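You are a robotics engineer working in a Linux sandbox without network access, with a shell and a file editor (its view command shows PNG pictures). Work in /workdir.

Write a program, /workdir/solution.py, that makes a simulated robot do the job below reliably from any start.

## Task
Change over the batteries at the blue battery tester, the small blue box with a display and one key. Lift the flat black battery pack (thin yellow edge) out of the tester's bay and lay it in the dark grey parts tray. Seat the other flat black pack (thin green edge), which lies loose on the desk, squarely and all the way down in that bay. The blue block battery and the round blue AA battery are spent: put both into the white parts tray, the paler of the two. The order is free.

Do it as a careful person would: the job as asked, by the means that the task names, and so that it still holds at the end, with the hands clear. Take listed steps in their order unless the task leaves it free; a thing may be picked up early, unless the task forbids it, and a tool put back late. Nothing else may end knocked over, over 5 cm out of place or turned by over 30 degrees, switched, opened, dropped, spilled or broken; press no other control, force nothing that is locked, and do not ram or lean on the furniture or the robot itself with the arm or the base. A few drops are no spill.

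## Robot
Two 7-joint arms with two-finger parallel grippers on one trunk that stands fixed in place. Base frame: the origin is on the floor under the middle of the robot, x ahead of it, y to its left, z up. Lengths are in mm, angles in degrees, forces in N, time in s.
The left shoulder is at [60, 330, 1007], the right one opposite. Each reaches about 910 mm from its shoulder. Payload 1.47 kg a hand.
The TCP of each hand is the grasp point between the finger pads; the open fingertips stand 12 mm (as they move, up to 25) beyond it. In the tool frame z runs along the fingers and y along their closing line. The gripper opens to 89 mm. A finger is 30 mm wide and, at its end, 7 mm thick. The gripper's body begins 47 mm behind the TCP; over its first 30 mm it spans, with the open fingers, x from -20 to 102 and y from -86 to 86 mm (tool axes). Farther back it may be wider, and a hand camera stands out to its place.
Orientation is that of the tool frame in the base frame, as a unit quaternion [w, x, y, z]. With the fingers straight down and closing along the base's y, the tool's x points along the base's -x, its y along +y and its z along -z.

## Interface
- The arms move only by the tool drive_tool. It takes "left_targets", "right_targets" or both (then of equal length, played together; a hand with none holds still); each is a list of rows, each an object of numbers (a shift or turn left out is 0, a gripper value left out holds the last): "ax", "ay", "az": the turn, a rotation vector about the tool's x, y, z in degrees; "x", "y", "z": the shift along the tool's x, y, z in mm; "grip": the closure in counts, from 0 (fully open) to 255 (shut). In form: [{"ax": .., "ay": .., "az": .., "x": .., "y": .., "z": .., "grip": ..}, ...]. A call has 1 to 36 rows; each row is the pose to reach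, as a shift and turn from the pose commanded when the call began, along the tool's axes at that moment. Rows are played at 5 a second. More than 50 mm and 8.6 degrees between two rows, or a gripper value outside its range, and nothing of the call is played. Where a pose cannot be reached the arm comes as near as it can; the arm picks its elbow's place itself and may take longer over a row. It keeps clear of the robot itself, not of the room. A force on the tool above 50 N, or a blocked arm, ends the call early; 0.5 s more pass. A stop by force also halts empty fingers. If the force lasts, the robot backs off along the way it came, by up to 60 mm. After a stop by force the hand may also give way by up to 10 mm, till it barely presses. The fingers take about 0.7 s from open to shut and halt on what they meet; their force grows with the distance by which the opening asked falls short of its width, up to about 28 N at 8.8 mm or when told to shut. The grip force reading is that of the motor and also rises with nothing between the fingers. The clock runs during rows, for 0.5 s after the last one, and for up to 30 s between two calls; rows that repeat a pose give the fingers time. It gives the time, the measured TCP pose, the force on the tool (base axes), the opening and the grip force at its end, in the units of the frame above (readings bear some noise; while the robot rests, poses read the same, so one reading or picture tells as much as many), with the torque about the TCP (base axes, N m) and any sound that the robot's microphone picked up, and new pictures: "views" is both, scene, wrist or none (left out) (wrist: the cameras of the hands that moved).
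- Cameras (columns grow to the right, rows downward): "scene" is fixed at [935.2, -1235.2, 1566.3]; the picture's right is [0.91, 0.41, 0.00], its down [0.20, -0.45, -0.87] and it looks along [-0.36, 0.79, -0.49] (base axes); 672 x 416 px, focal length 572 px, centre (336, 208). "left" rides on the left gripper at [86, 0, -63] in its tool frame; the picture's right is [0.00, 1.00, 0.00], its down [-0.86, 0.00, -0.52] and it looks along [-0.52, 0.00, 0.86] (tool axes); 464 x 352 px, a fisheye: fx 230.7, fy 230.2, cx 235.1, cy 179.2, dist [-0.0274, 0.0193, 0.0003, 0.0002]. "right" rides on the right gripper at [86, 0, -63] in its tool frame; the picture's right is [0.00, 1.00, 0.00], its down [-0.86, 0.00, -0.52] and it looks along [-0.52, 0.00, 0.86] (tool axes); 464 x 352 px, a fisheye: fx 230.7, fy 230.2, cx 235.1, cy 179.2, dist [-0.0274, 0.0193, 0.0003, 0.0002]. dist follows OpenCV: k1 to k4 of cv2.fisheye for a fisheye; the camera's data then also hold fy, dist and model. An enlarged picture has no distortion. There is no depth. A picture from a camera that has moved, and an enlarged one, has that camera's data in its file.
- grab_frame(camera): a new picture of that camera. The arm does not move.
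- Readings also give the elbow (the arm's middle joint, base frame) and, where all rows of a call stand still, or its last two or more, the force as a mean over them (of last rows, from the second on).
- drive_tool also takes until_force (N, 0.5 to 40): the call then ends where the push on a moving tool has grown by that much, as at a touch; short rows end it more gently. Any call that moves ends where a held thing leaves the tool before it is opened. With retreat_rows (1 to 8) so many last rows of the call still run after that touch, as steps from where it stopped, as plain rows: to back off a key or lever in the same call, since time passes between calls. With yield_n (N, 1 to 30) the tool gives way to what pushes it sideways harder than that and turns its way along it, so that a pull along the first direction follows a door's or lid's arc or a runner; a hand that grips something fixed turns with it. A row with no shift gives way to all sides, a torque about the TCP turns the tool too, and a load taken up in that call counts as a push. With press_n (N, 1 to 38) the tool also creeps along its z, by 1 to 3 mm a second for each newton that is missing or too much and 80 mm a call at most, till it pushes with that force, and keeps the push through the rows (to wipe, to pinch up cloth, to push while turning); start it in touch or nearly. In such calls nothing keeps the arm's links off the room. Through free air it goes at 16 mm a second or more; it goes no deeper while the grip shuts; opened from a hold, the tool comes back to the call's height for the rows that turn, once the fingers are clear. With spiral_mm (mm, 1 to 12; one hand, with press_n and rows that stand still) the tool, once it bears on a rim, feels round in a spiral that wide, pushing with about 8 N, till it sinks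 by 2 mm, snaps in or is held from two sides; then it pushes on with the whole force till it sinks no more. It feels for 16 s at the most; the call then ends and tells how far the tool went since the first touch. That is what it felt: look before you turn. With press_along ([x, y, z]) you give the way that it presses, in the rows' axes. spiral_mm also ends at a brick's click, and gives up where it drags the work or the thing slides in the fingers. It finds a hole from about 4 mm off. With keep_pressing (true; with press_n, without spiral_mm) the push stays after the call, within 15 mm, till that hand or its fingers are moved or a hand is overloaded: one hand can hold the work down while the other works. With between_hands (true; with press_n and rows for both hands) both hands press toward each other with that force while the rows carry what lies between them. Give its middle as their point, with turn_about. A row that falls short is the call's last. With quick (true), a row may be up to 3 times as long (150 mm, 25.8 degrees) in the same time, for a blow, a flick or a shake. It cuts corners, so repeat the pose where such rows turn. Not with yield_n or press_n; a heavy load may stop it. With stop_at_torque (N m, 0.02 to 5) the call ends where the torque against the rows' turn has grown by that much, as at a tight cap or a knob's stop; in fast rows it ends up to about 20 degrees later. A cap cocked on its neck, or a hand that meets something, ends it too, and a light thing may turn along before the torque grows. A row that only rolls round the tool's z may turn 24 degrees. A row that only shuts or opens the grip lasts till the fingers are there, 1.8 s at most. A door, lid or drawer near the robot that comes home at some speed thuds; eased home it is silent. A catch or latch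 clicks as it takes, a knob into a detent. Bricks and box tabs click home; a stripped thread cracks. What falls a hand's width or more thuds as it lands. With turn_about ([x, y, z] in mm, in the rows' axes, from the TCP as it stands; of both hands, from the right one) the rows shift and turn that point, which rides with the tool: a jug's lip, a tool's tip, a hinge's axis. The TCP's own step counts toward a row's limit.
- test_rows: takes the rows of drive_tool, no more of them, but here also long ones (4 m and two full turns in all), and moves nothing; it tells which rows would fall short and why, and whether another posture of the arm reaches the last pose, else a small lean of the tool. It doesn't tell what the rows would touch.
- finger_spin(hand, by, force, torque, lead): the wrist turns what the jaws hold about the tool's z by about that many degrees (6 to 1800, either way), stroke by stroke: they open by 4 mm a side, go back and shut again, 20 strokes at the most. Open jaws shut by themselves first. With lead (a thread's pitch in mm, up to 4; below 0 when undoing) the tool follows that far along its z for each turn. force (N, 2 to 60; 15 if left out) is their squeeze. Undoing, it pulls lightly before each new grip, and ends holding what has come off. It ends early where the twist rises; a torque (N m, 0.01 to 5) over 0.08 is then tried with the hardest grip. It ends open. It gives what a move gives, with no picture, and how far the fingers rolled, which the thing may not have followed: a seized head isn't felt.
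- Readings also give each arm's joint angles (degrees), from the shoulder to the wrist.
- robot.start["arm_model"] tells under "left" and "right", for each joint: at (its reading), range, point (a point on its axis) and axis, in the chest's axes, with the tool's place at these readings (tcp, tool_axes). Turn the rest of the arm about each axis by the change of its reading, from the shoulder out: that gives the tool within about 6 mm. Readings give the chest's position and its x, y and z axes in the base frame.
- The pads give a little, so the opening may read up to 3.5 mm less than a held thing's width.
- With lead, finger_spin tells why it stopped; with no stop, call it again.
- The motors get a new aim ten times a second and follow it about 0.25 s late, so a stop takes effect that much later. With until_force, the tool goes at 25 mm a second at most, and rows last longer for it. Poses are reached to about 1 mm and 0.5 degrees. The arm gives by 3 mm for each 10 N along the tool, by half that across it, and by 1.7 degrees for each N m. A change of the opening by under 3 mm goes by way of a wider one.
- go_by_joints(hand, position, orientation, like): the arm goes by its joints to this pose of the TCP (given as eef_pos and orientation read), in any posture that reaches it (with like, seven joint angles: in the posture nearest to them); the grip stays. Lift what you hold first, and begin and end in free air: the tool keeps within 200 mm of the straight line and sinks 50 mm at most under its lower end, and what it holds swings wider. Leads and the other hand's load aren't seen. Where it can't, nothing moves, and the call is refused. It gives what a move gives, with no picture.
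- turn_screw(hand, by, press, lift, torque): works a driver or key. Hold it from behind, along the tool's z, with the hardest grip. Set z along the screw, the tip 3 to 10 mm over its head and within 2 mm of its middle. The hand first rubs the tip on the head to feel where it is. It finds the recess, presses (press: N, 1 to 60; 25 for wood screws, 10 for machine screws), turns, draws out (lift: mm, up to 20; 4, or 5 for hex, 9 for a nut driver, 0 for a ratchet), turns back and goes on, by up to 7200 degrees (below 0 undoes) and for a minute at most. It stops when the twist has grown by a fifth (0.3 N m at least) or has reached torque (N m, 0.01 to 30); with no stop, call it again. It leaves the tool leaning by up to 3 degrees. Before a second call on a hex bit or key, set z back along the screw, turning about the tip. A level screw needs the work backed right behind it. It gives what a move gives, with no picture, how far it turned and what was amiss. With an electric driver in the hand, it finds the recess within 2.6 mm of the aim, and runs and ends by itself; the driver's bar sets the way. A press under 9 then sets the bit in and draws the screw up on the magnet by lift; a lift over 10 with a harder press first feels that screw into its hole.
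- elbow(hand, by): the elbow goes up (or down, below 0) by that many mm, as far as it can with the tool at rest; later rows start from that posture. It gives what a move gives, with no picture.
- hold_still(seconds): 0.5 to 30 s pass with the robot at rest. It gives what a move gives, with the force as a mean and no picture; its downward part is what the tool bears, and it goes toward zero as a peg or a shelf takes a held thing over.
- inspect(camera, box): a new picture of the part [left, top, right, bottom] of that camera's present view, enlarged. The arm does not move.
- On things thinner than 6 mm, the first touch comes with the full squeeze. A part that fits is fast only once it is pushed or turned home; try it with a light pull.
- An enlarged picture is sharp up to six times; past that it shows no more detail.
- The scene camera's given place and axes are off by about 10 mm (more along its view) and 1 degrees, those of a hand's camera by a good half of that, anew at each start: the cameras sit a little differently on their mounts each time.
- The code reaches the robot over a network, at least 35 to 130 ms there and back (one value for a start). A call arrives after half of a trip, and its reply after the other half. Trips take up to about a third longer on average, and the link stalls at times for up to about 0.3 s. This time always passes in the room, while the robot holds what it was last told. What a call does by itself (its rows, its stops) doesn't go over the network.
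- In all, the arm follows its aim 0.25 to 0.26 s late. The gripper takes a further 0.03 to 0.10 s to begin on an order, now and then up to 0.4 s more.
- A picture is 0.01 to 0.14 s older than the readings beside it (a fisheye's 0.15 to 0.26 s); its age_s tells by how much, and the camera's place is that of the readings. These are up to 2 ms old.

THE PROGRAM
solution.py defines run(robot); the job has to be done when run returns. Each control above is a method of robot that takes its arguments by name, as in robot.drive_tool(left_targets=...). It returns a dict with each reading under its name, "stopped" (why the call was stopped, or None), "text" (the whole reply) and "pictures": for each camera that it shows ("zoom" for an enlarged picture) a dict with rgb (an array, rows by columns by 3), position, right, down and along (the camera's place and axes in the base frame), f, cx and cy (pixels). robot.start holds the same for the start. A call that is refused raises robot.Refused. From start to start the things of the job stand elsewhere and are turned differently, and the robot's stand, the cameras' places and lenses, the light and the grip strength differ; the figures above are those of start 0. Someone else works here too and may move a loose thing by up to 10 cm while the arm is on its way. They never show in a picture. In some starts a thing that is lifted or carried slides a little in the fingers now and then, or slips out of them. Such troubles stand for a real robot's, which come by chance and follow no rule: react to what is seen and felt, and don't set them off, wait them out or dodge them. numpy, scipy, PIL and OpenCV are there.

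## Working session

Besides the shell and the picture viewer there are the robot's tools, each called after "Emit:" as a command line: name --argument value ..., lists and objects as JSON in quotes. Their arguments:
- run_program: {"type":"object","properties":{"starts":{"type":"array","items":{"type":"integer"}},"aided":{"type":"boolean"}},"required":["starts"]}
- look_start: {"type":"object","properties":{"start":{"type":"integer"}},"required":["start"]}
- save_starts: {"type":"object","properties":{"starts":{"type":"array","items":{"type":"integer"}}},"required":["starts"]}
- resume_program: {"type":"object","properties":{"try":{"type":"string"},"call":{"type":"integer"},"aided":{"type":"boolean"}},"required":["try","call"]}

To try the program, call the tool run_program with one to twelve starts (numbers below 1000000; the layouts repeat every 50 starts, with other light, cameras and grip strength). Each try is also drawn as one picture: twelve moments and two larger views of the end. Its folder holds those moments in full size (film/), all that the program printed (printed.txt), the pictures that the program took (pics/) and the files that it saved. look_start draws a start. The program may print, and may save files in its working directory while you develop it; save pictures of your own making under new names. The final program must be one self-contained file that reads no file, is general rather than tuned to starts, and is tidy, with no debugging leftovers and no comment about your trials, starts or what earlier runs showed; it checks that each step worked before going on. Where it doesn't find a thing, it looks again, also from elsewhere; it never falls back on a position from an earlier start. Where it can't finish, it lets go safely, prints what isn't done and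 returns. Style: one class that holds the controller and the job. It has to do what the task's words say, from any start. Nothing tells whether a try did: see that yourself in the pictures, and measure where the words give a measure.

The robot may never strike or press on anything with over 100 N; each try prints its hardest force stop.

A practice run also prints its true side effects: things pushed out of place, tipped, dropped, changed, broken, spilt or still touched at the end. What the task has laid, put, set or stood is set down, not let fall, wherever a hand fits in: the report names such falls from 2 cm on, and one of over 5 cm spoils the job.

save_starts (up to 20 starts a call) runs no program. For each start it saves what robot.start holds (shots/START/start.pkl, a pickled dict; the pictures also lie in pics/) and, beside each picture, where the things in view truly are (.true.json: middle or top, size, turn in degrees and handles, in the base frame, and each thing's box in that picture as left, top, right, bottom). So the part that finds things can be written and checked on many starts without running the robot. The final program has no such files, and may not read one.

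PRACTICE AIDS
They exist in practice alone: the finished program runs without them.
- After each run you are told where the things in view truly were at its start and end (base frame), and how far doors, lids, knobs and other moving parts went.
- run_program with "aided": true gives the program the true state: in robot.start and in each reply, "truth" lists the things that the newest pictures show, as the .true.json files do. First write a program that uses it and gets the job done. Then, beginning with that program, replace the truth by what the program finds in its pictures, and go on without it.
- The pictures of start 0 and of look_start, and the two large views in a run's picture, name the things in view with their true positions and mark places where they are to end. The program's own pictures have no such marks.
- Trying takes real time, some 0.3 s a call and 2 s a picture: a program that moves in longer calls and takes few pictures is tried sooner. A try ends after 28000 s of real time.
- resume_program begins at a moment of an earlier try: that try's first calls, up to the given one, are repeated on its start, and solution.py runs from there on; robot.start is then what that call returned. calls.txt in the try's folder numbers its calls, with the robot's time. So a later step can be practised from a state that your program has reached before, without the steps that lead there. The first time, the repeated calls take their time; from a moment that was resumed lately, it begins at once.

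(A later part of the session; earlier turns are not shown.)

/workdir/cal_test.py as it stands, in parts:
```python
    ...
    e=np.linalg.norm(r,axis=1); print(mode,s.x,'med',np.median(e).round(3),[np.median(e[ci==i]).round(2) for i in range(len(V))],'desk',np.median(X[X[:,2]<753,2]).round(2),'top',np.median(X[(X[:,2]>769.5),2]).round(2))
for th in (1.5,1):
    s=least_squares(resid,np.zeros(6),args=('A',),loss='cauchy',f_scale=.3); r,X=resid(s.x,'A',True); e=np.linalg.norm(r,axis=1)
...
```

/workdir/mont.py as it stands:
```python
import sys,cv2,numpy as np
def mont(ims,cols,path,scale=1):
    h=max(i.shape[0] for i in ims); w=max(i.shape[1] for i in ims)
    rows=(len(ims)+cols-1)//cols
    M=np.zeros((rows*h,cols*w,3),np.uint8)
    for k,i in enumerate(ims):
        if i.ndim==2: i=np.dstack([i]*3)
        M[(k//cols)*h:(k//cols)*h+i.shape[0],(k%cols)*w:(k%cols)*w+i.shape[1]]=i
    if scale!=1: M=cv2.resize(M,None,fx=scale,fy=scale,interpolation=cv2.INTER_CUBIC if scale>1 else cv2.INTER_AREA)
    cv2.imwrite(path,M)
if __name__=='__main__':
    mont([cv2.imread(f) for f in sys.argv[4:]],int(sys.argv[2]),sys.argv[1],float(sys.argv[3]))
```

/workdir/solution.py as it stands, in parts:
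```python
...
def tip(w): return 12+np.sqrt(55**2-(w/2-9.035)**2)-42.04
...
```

```bash
cd /workdir; sed -i 's/^V=V\[:7\]/V=V[:10]/; s/for th in (1.5,1)/for th in (3,2)/' cal_test.py; python3 cal_test.py runs/007_start38 2>&1| cut -c1-150 | tail -27; cd runs/007_start38; tail -7 dbg.txt | cut -c1-140; cd pics; python3 ../../../mont.py ../../../v/a.png 3 1 $(ls *zoom*.png | tail -5)
```

```text
A 274 [-2.65  3.53 -6.81  0.21  0.19  0.18] med 0.104 [0.04 0.08 0.13 0.13 0.17 0.07 0.12 0.16 0.11 0.11] desk 749.86 top 771.02
A 274 [-2.65  3.53 -6.82  0.21  0.19  0.18  0.05] med 0.104 [0.05 0.08 0.13 0.13 0.17 0.07 0.12 0.16 0.11 0.11] desk 749.87 top 771.04
B 274 [-2.11  3.31 -7.51  0.14  0.08  0.02] med 0.122 [0.24 0.12 0.18 0.09 0.09 0.07 0.2  0.36 0.1  0.11] desk 750.26 top 771.46
B 274 [-2.11  3.3  -7.44  0.14  0.09  0.01 -0.29] med 0.121 [0.24 0.11 0.18 0.08 0.09 0.06 0.2  0.36 0.1  0.1 ] desk 750.21 top 771.34
A [-1.98  3.34 -8.35  0.05  0.11  0.24 -0.53 -0.09  0.01 -0.01] med 0.022 desk 751.29 top 772.09
[[-0.08 -0.11  0.08  0.    0.01  0.01]
 [ 0.26 -0.14 -0.1  -0.02  0.    0.01]
 [-0.02 -0.16  0.06 -0.01  0.13 -0.01]
 [-0.04 -0.02  0.19 -0.08 -0.02 -0.  ]
 [ 0.03  0.38  0.03 -0.08 -0.08 -0.  ]
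 [ 0.14 -0.03 -0.03 -0.02  0.18 -0.01]
 [-0.09 -0.15 -0.06 -0.02  0.02 -0.01]
 [-0.1   0.19 -0.13 -0.04 -0.03 -0.02]
 [ 0.06 -0.27 -0.1  -0.01  0.04 -0.02]
 [-0.14  0.32  0.05 -0.03 -0.03  0.01]]
B [-1.94  3.35 -8.68  0.04  0.12  0.31 -0.52 -0.08  0.01 -0.01] med 0.022 desk 751.35 top 772.13
[[-0.13  0.02 -0.05 -0.02 -0.07 -0.13]
 [ 0.2  -0.13 -0.04  0.02  0.05  0.04]
 [ 0.14  0.08 -0.14 -0.08  0.14 -0.01]
 [-0.06 -0.19  0.13 -0.09 -0.06  0.03]
 [-0.05  0.27  0.21 -0.11 -0.07  0.02]
 [ 0.12 -0.27  0.09  0.06  0.18 -0.01]
 [ 0.01 -0.12  0.12 -0.02  0.08 -0.  ]
 [-0.1   0.35 -0.12 -0.07  0.04 -0.01]
 [-0.04 -0.27 -0.02  0.   -0.02 -0.06]
 [-0.07  0.27 -0.18 -0.05 -0.03  0.06]]
[0.01 0.01 0.02 0.04 0.06]
move 47.1 [833.0, -49.6, 805.9] [0.001, 0.958, 0.001, 0.287] F [0.1, 0.6, -0.4] T [-0.01, 0.0, -0.01] w 57.9 0.2 j [24.6, 68.5, -5.8, 49.0, 
move 50.9 [832.3, -49.7, 794.2] [0.001, 0.958, 0.0, 0.286] F [-0.2, 0.5, -0.1] T [-0.02, 0.0, 0.03] w 57.9 0.2 j [24.6, 69.6, -6.0, 48.9, -1
move 51.8 [831.6, -49.2, 795.4] [-0.002, 0.959, -0.001, 0.282] F [-0.7, -0.2, 0.3] T [0.01, 0.01, 0.0] w 57.9 0.0 j [24.4, 69.4, -5.6, 48.8,
grip 53.3 [831.7, -49.3, 795.3] [-0.001, 0.959, -0.001, 0.282] F [-0.5, 0.2, -0.1] T [0.0, 0.02, -0.02] w 52.6 27.5 j [24.4, 69.4, -5.6, 48.
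 53.3 [831.7, -49.3, 795.3] [-0.001, 0.959, -0.001, 0.282] F [-0.5, 0.2, -0.1] T [0.0, 0.02, -0.02] w 52.6 27.5 j [24.4, 69.4, -5.6, 48.8, -
move 55.1 [831.7, -49.5, 805.0] [-0.001, 0.959, -0.001, 0.282] F [-0.4, 0.8, -0.2] T [0.01, 0.01, 0.0] w 52.6 27.8 j [24.4, 68.3, -5.5, 49.4
move 56.5 [762.1, -50.0, 834.7] [0.0, 0.959, 0.004, 0.285] F [-0.6, -0.2, -1.6] T [0.02, -0.02, 0.04] w 52.6 28.0 j [30.4, 48.3, -9.7, 81.0,
```

View /workdir/v/a.png

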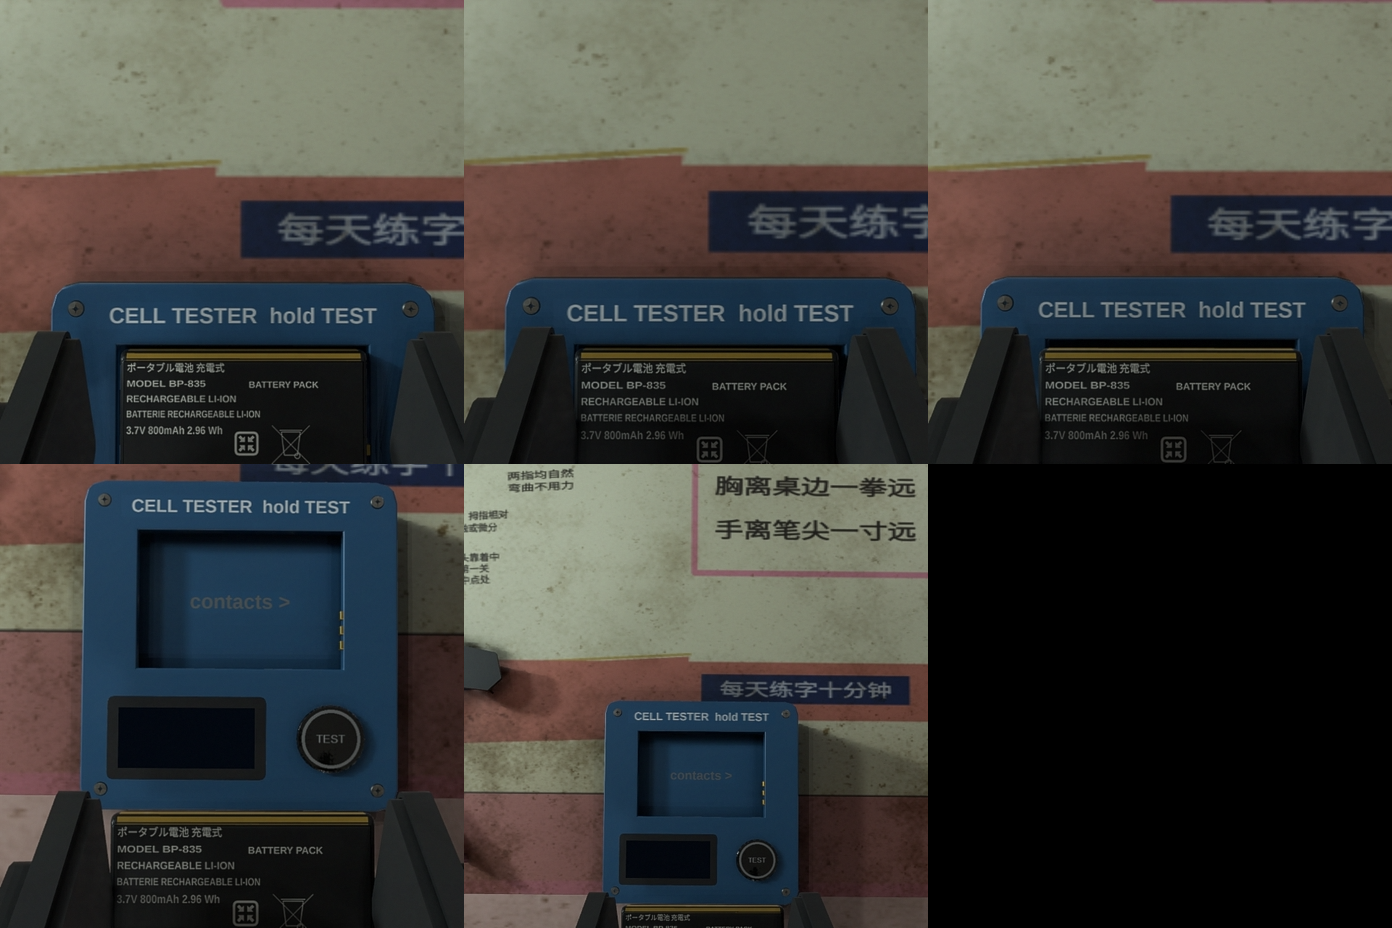

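```bash
cd /workdir
cat > part_base.py <<'E'
"""Battery change-over at the cell tester (lengths in mm, angles in degrees, poses 4 x 4)."""
import cv2
import numpy as np
from scipy.optimize import least_squares
from scipy.spatial.transform import Rotation

SIDE = {"left": 1, "right": -1}
DESK_GUESS = 750.0      # only to aim the first pictures; the height is then measured

# The robot.
UPPER_ARM, FOREARM, WRIST_OFFSET, HAND_LENGTH = 297.7, 351.2, 76.0, 247.0
WRIST_REACH = 637.0     # shoulder to wrist, with the elbow still bent
FULL_OPENING = 89.0
CAMERA_MOUNT = np.array([[0, -0.856, -0.517, 86], [1, 0, 0, 0], [0, -0.517, 0.856, -63], [0, 0, 0, 1]])


class BatteryChange:
    """Finds the things with the hand cameras and does the job, checking each step."""

    def __init__(self, robot):
        self.robot = robot
        self.readings = robot.start
        self.desk = DESK_GUESS
        self.mount_error = {}
        self.holding = {"left": None, "right": None}

    # ---------------------------------------------------------------- geometry

    @staticmethod
    def pose(position=(0, 0, 0), turn=(0, 0, 0)):
        """A pose from a position and a rotation vector."""
        pose = np.eye(4)
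        pose[:3, :3] = Rotation.from_rotvec(turn, degrees=True).as_matrix()
        pose[:3, 3] = position
        return pose

    @staticmethod
    def apply(pose, points):
        return np.asarray(points, float) @ pose[:3, :3].T + pose[:3, 3]

    @staticmethod
    def turn_of(pose):
        return Rotation.from_matrix(pose[:3, :3]).as_rotvec(degrees=True)

    @staticmethod
    def yaw_of(pose):
        return np.degrees(np.arctan2(pose[1, 0], pose[0, 0]))

    @staticmethod
    def wrap(angle):
        return (angle + 180) % 360 - 180

    def level(self, x, y, z, yaw=0.0):
        return self.pose((x, y, z), (0, 0, yaw))

    def raised(self, pose, by):
        return self.pose((0, 0, by)) @ pose

    def downward(self, yaw, lean):
        """The tool pointing down, its camera on the side given by yaw, the fingers leaning that way."""
        return self.pose(turn=(0, 0, yaw)) @ self.pose(turn=(180, 0, 0)) @ self.pose(turn=(0, lean, 0))

    @staticmethod
    def fingertip(opening):
        """How far the fingertips stand beyond the TCP; they swing on links 55 mm long."""
        return np.sqrt(55.0 ** 2 - (opening / 2 - 9.0) ** 2) - 30.0

    # ---------------------------------------------------------------- arms

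    def shoulder(self, hand):
        return np.array(self.robot.start["chest position"]) + self.robot.start["arm_model"][hand]["point"][0]

    def bearing(self, hand, pose):
        dx, dy = pose[:2, 3] - self.shoulder(hand)[:2]
        return np.degrees(np.arctan2(dy, dx))

    def twist(self, hand, tool):
        """The tool's yaw relative to the arm's direction; the last joint ends near +-175."""
        return self.wrap(self.yaw_of(tool) - self.bearing(hand, tool))

    def wrist(self, hand, tool):
        """Where the wrist is, seen from the shoulder, with the tool at this pose."""
        along = tool[:3, 2]
        flange = tool[:3, 3] - HAND_LENGTH * along - self.shoulder(hand)
        across = flange - (flange @ along) * along
        return flange - WRIST_OFFSET * across / np.linalg.norm(across)

    def posture(self, hand, tool):
        """Rough joint angles for this pose with the elbow up."""
        wrist = self.wrist(hand, tool)
        span = np.clip(np.linalg.norm(wrist), 100, WRIST_REACH)
        rise = np.degrees(np.arcsin(np.clip(wrist[2] / span, -1, 1)))
        upper = np.degrees(np.arccos((span ** 2 + UPPER_ARM ** 2 - FOREARM ** 2) / (2 * span * UPPER_ARM)))
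        bend = np.degrees(np.arccos((span ** 2 - UPPER_ARM ** 2 - FOREARM ** 2) / (2 * UPPER_ARM * FOREARM)))
        outward = np.degrees(np.arcsin(tool[:2, 2] @ wrist[:2] / np.linalg.norm(wrist[:2])))
        second, fourth = 80 - rise - upper, bend + 23
        sign = np.sign(self.robot.start["arm_model"][hand]["axis"][0][2])
        return [float(angle) for angle in (sign * self.bearing(hand, tool), second, 0, fourth, 0,
                                           180 - second - fourth - outward, -sign * self.twist(hand, tool))]

    def tool(self, hand):
        w, x, y, z = self.readings[hand + "_orientation"]
        return self.pose(self.readings[hand + "_eef_pos"], Rotation.from_quat([x, y, z, w]).as_rotvec(degrees=True))

    def opening(self, hand):
        return self.readings[hand + "_gripper_width"]

    def drive(self, hand, poses, opening=None, **options):
        """Plays the poses as rows; returns why the robot stopped early, or None."""
        for first in range(0, len(poses), 36):
            origin = np.linalg.inv(self.tool(hand))
            rows = []
            for pose in poses[first:first + 36]:
                step = origin @ pose
                row = dict(zip(("x", "y", "z", "ax", "ay", "az"), map(float, (*step[:3, 3], *self.turn_of(step)))))
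                if opening is not None:
                    row["grip"] = float(np.clip(255 * (1 - opening / FULL_OPENING), 0, 255))
                rows.append(row)
            self.readings = self.robot.drive_tool(**{hand + "_targets": rows}, **options)
            if self.readings["stopped"]:
                return self.readings["stopped"]
        return None

    def line(self, start, end, stride):
        """Poses along a straight line, the end included."""
        shift, turn = end[:3, 3] - start[:3, 3], self.turn_of(np.linalg.inv(start) @ end)
        count = int(max(1, np.ceil(np.linalg.norm(shift) / stride), np.ceil(np.linalg.norm(turn) / 7)))
        return [self.pose(shift * k / count) @ start @ self.pose(turn=turn * k / count) for k in range(1, count + 1)]

    def move(self, hand, target, opening=None, stride=35.0):
        return self.drive(hand, self.line(self.tool(hand), target, stride) + [target] * 2, opening)

    def swing(self, hand, target):
        x, y, z, w = Rotation.from_matrix(target[:3, :3]).as_quat()
        self.readings = self.robot.go_by_joints(
            hand=hand, position=target[:3, 3].tolist(), orientation=[float(v) for v in (w, x, y, z)],
            like=self.posture(hand, target))

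    def park(self, hand):
        self.swing(hand, self.pose((400, 530 * SIDE[hand], self.desk + 280)) @ self.downward(30 * SIDE[hand], 0))

    # ---------------------------------------------------------------- pictures

    def camera(self, hand):
        return self.tool(hand) @ CAMERA_MOUNT @ self.mount_error.get(hand, np.eye(4))

    def viewpoint(self, centre, distance, yaw, lean):
        """The tool pose from which the centre is seen in the clear part of the picture, above the fingers."""
        tool = self.downward(yaw, lean)
        seen = self.apply(tool @ CAMERA_MOUNT, distance * np.array([0, -0.17, 0.985]))
        return self.pose(np.asarray(centre) - seen) @ tool

    def look(self, hand, centre, radius, settle=True):
        """An enlarged picture of this part of the desk, taken at rest."""
        if settle:
            self.readings = self.robot.hold_still(seconds=0.6)
        lens = self.robot.start["pictures"][hand]
        x, y, z = self.apply(np.linalg.inv(self.camera(hand)), centre)
        off_axis = np.hypot(x, y) + 1e-6
        middle = np.array([lens["cx"], lens["cy"]]) + lens["f"] * np.arctan2(off_axis, z) * np.array([x, y]) / off_axis
        half = np.clip(lens["f"] * np.arctan(radius / np.linalg.norm([x, y, z])), 35, 170)
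        middle = np.clip(middle, half, np.array(lens["rgb"].shape[1::-1]) - half)
        box = [int(round(v)) for v in (*(middle - half), *(middle + half))]
        picture = self.robot.inspect(camera=hand, box=box)["pictures"]["zoom"]
        given = np.eye(4)
        given[:3] = np.column_stack([picture[key] for key in ("right", "down", "along", "position")])
        return {"hand": hand, "rgb": picture["rgb"], "f": picture["f"], "centre": np.array([picture["cx"], picture["cy"]]),
                "given": given, "camera": given @ self.mount_error.get(hand, np.eye(4)),
                "tool": self.tool(hand), "opening": self.opening(hand), "holding": self.holding[hand]}
E
cat > dev_collect.py <<'E'

import pickle
def run(robot):
    j=BatteryChange(robot); D={'cal':{},'survey':[],'close':[],'hover':[]}; T={}
    insp=robot.inspect
    class P:
        start=robot.start; Refused=robot.Refused
        def __getattr__(s,n):
            def f(**k):
                o=getattr(robot,n)(**k)
                for t in o.get('truth') or []: T[t['name']]=t
                return o
            return f
    j.robot=P()
    for t in robot.start['truth']: T[t['name']]=t
    def look(h,c,r):
        v=j.look(h,c,r); v['truth']=dict(T); v['joints']=j.readings[h+'_joint angles']; return v
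    j.park('left')
    for h in ('right','left'):
        s=SIDE[h]; c=np.array([680,140*s,750.]); D['cal'][h]=[]
        for i,(d,yaw,lean) in enumerate([(230,0,18),(210,55,15),(300,0,35),(210,-55,15),(170,0,28)]):
            t=j.viewpoint(c,d,yaw-18*s,lean)
            j.swing(h,t) if i==0 else j.move(h,t)
            D['cal'][h].append(look(h,c,110))
        for y in ([0,-330] if h=='right' else [330]):
            c=np.array([640,y,750.]); j.swing(h,j.viewpoint(c,400,0,21)); D['survey'].append(look(h,c,240))
        for n in (['battery tester bay','green-edged battery pack','grey parts tray'] if h=='right' else ['aa battery','block battery','white parts tray']):
            c=np.array(T[n].get('centre',T[n].get('top')))
            if n=='battery tester bay': c=c+[-12,0,4]
            t=j.viewpoint(c,210,j.bearing(h,j.pose(c)),21)
            for lean in range(21,50,2):
                t=j.viewpoint(c,210,j.bearing(h,j.pose(c)),lean)
                if np.linalg.norm(j.wrist(h,t))<WRIST_REACH: break
            j.swing(h,t); v=look(h,c,150); v['name']=n; D['close'].append(v)
            c=np.array(T[n].get('centre',T[n].get('top')))
            if n=='battery tester bay': c=c+[-12,0,4]
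            v=look(h,c,75 if 'tray' in n else 55); v['name']=n; D['close'].append(v)
        if h=='right':
            o=robot.test_rows(right_targets=[{'x':20},{'x':900,'az':200}]); D['test']=o
        j.park(h)
    pickle.dump(D,open('data.pkl','wb'))
E
cat part_base.py dev_collect.py > solution.py
```

```text
(no output)
```

Emit:
run_program --starts '[65,103]' --aided true

```text
start 65: the program ran to its end; ended at 84 s after 73 calls; force stops 0; side effects: none; picture: runs/008_start65/film.png
truly, at the start (base frame, mm): yellow-edged battery pack middle [832.0, -100.0, 767.0], turned -90.0 degrees; grey parts tray top [549.0, -192.0, 751.0], turned -95.0 degrees; green-edged battery pack middle [553.0, 90.0, 753.0], turned 47.0 degrees; battery tester bay top [832.0, -100.0, 764.0], turned -90.0 degrees; block battery middle [716.0, 200.0, 759.0], turned -90.0 degrees; white parts tray top [570.0, 301.0, 751.0], turned 100.0 degrees; aa battery middle [759.0, 17.0, 757.0], turned -78.0 degrees; parts tray middle [549.0, -192.0, 758.0], turned -95.0 degrees; parts tray middle [570.0, 301.0, 758.0], turned 100.0 degrees; test key middle [795.0, -124.0, 768.0], slid to -0.0 (shut 0.0, open 2.0)
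truly, at the end (base frame, mm): yellow-edged battery pack middle [832.0, -100.0, 767.0], turned -90.0 degrees; grey parts tray top [549.0, -192.0, 751.0], turned -95.0 degrees; green-edged battery pack middle [553.0, 90.0, 753.0], turned 47.0 degrees; battery tester bay top [832.0, -100.0, 764.0], turned -90.0 degrees; block battery middle [716.0, 200.0, 759.0], turned -90.0 degrees; white parts tray top [570.0, 301.0, 751.0], turned 100.0 degrees; aa battery middle [759.0, 17.0, 757.0], turned -78.0 degrees; parts tray middle [570.0, 301.0, 758.0], turned 100.0 degrees
truly, parts that move: test key slides from 0 (shut) to 2 (open) mm: -0 at the start, -0 to -0 on the way, -0 at the end; tweezer leg turns from 0 (shut) to 4 (open) degrees: -0 at the start, -0 to -0 on the way, -0 at the end; swivel cap turns from 0 (shut) to 360 (open) degrees: -0 at the start, -0 to -0 on the way, -0 at the end; thumb stick turns from 0 (shut) to 20 (open) degrees: 0 at the start, 0 to 0 on the way, 0 at the end; ribbon cable turns from 0 (shut) to 50 (open) degrees: 0.1 at the start, 0.1 to 0.1 on the way, 0.1 at the end; ribbon loop turns from 0 (shut) to 50 (open) degrees: -0 at the start, -0 to -0 on the way, -0 at the end; flex contact pad turns from 0 (shut) to 50 (open) degrees: 2.1 at the start, 2.1 to 2.1 on the way, 2.1 at the end; thumb stick turns from 0 (shut) to 20 (open) degrees: 0 at the start, 0 to 0 on the way, 0 at the end

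start 103: the program ran to its end; ended at 87 s after 73 calls; force stops 0; side effects: none; picture: runs/008_start103/film.png
truly, at the start (base frame, mm): yellow-edged battery pack middle [782.0, -100.0, 767.0], turned -90.0 degrees; grey parts tray top [513.0, -361.0, 751.0], turned -91.0 degrees; green-edged battery pack middle [630.0, -20.0, 753.0], turned -18.0 degrees; battery tester bay top [782.0, -100.0, 764.0], turned -90.0 degrees; block battery middle [666.0, 200.0, 759.0], turned -90.0 degrees; white parts tray top [528.0, 206.0, 751.0], turned 0.0 degrees; aa battery middle [654.0, 68.0, 757.0], turned 169.0 degrees; parts tray middle [513.0, -361.0, 758.0], turned -91.0 degrees; parts tray middle [528.0, 206.0, 758.0], turned 0.0 degrees; test key middle [745.0, -124.0, 768.0], slid to -0.0 (shut 0.0, open 2.0)
truly, at the end (base frame, mm): yellow-edged battery pack middle [782.0, -100.0, 767.0], turned -90.0 degrees; grey parts tray top [513.0, -361.0, 751.0], turned -91.0 degrees; green-edged battery pack middle [630.0, -20.0, 753.0], turned -18.0 degrees; battery tester bay top [782.0, -100.0, 764.0], turned -90.0 degrees; block battery middle [666.0, 200.0, 759.0], turned -90.0 degrees; white parts tray top [528.0, 206.0, 751.0], turned 0.0 degrees; aa battery middle [654.0, 68.0, 757.0], turned 169.0 degrees; parts tray middle [513.0, -361.0, 758.0], turned -91.0 degrees; parts tray middle [528.0, 206.0, 758.0], turned 0.0 degrees
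truly, parts that move: test key slides from 0 (shut) to 2 (open) mm: -0 at the start, -0 to -0 on the way, -0 at the end; tweezer leg turns from 0 (shut) to 4 (open) degrees: -0 at the start, -0 to -0 on the way, -0 at the end; swivel cap turns from 0 (shut) to 360 (open) degrees: -0 at the start, -0 to -0 on the way, -0 at the end; thumb stick turns from 0 (shut) to 20 (open) degrees: 0 at the start, 0 to 0 on the way, 0 at the end; ribbon cable turns from 0 (shut) to 50 (open) degrees: 0.1 at the start, 0.1 to 0.1 on the way, 0.1 at the end; heat key slides from 0 (shut) to 2 (open) mm: -0 at the start, -0 to -0 on the way, -0 at the end; thumb stick turns from 0 (shut) to 20 (open) degrees: 0 at the start, 0 to 0 on the way, 0 at the end; thumb stick turns from 0 (shut) to 20 (open) degrees: 0 at the start, 0 to 0 on the way, 0 at the end
```

```bash
cd /workdir; cat > t.py <<'E'
import pickle,numpy as np
from mont import mont
ims=[]
D=pickle.load(open('runs/008_start103/data.pkl','rb'))
print({k:v for k,v in D['test'].items() if k not in('truth','pictures')})
for v in D['cal']['right']+D['cal']['left']+D['survey']+D['close']: ims.append(v['rgb'][...,::-1])
print([v['joints'] for v in D['survey']+D['close'][::2]])
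mont(ims,5,'v/a.png',.6)
E
python3 t.py
```

```text
{'stopped': None, 'text': 'right hand would fall short: row 2 (row 2: the arm is stretched; short by 499.0 mm and 113.0 degrees; no clear posture reaches the last pose from here)', 'right hand would fall short': 'row 2 (row 2: the arm is stretched; short by 499.0 mm and 113.0 degrees; no clear posture reaches the last pose from here)'}
[[36.6, 14.3, -0.6, 89.7, -13.9, 59.4, 41.4], [-0.5, -7.0, 0.6, 116.4, -0.1, 49.4, 0.0], [6.2, -7.1, -6.0, 116.6, -0.7, 49.4, 0.4], [17.3, 33.3, 0.6, 91.2, -0.2, 34.6, -0.2], [27.5, 17.9, 0.9, 118.4, -0.9, 22.6, 0.7], [-3.8, -15.4, 0.0, 159.0, -0.5, 15.3, 0.3], [23.7, 17.6, 0.1, 118.0, 0.2, 23.5, -0.1], [11.7, 12.6, 0.3, 124.7, -0.4, 21.7, 0.2], [13.2, -9.5, 1.8, 153.4, 0.3, 15.0, -0.2]]
```

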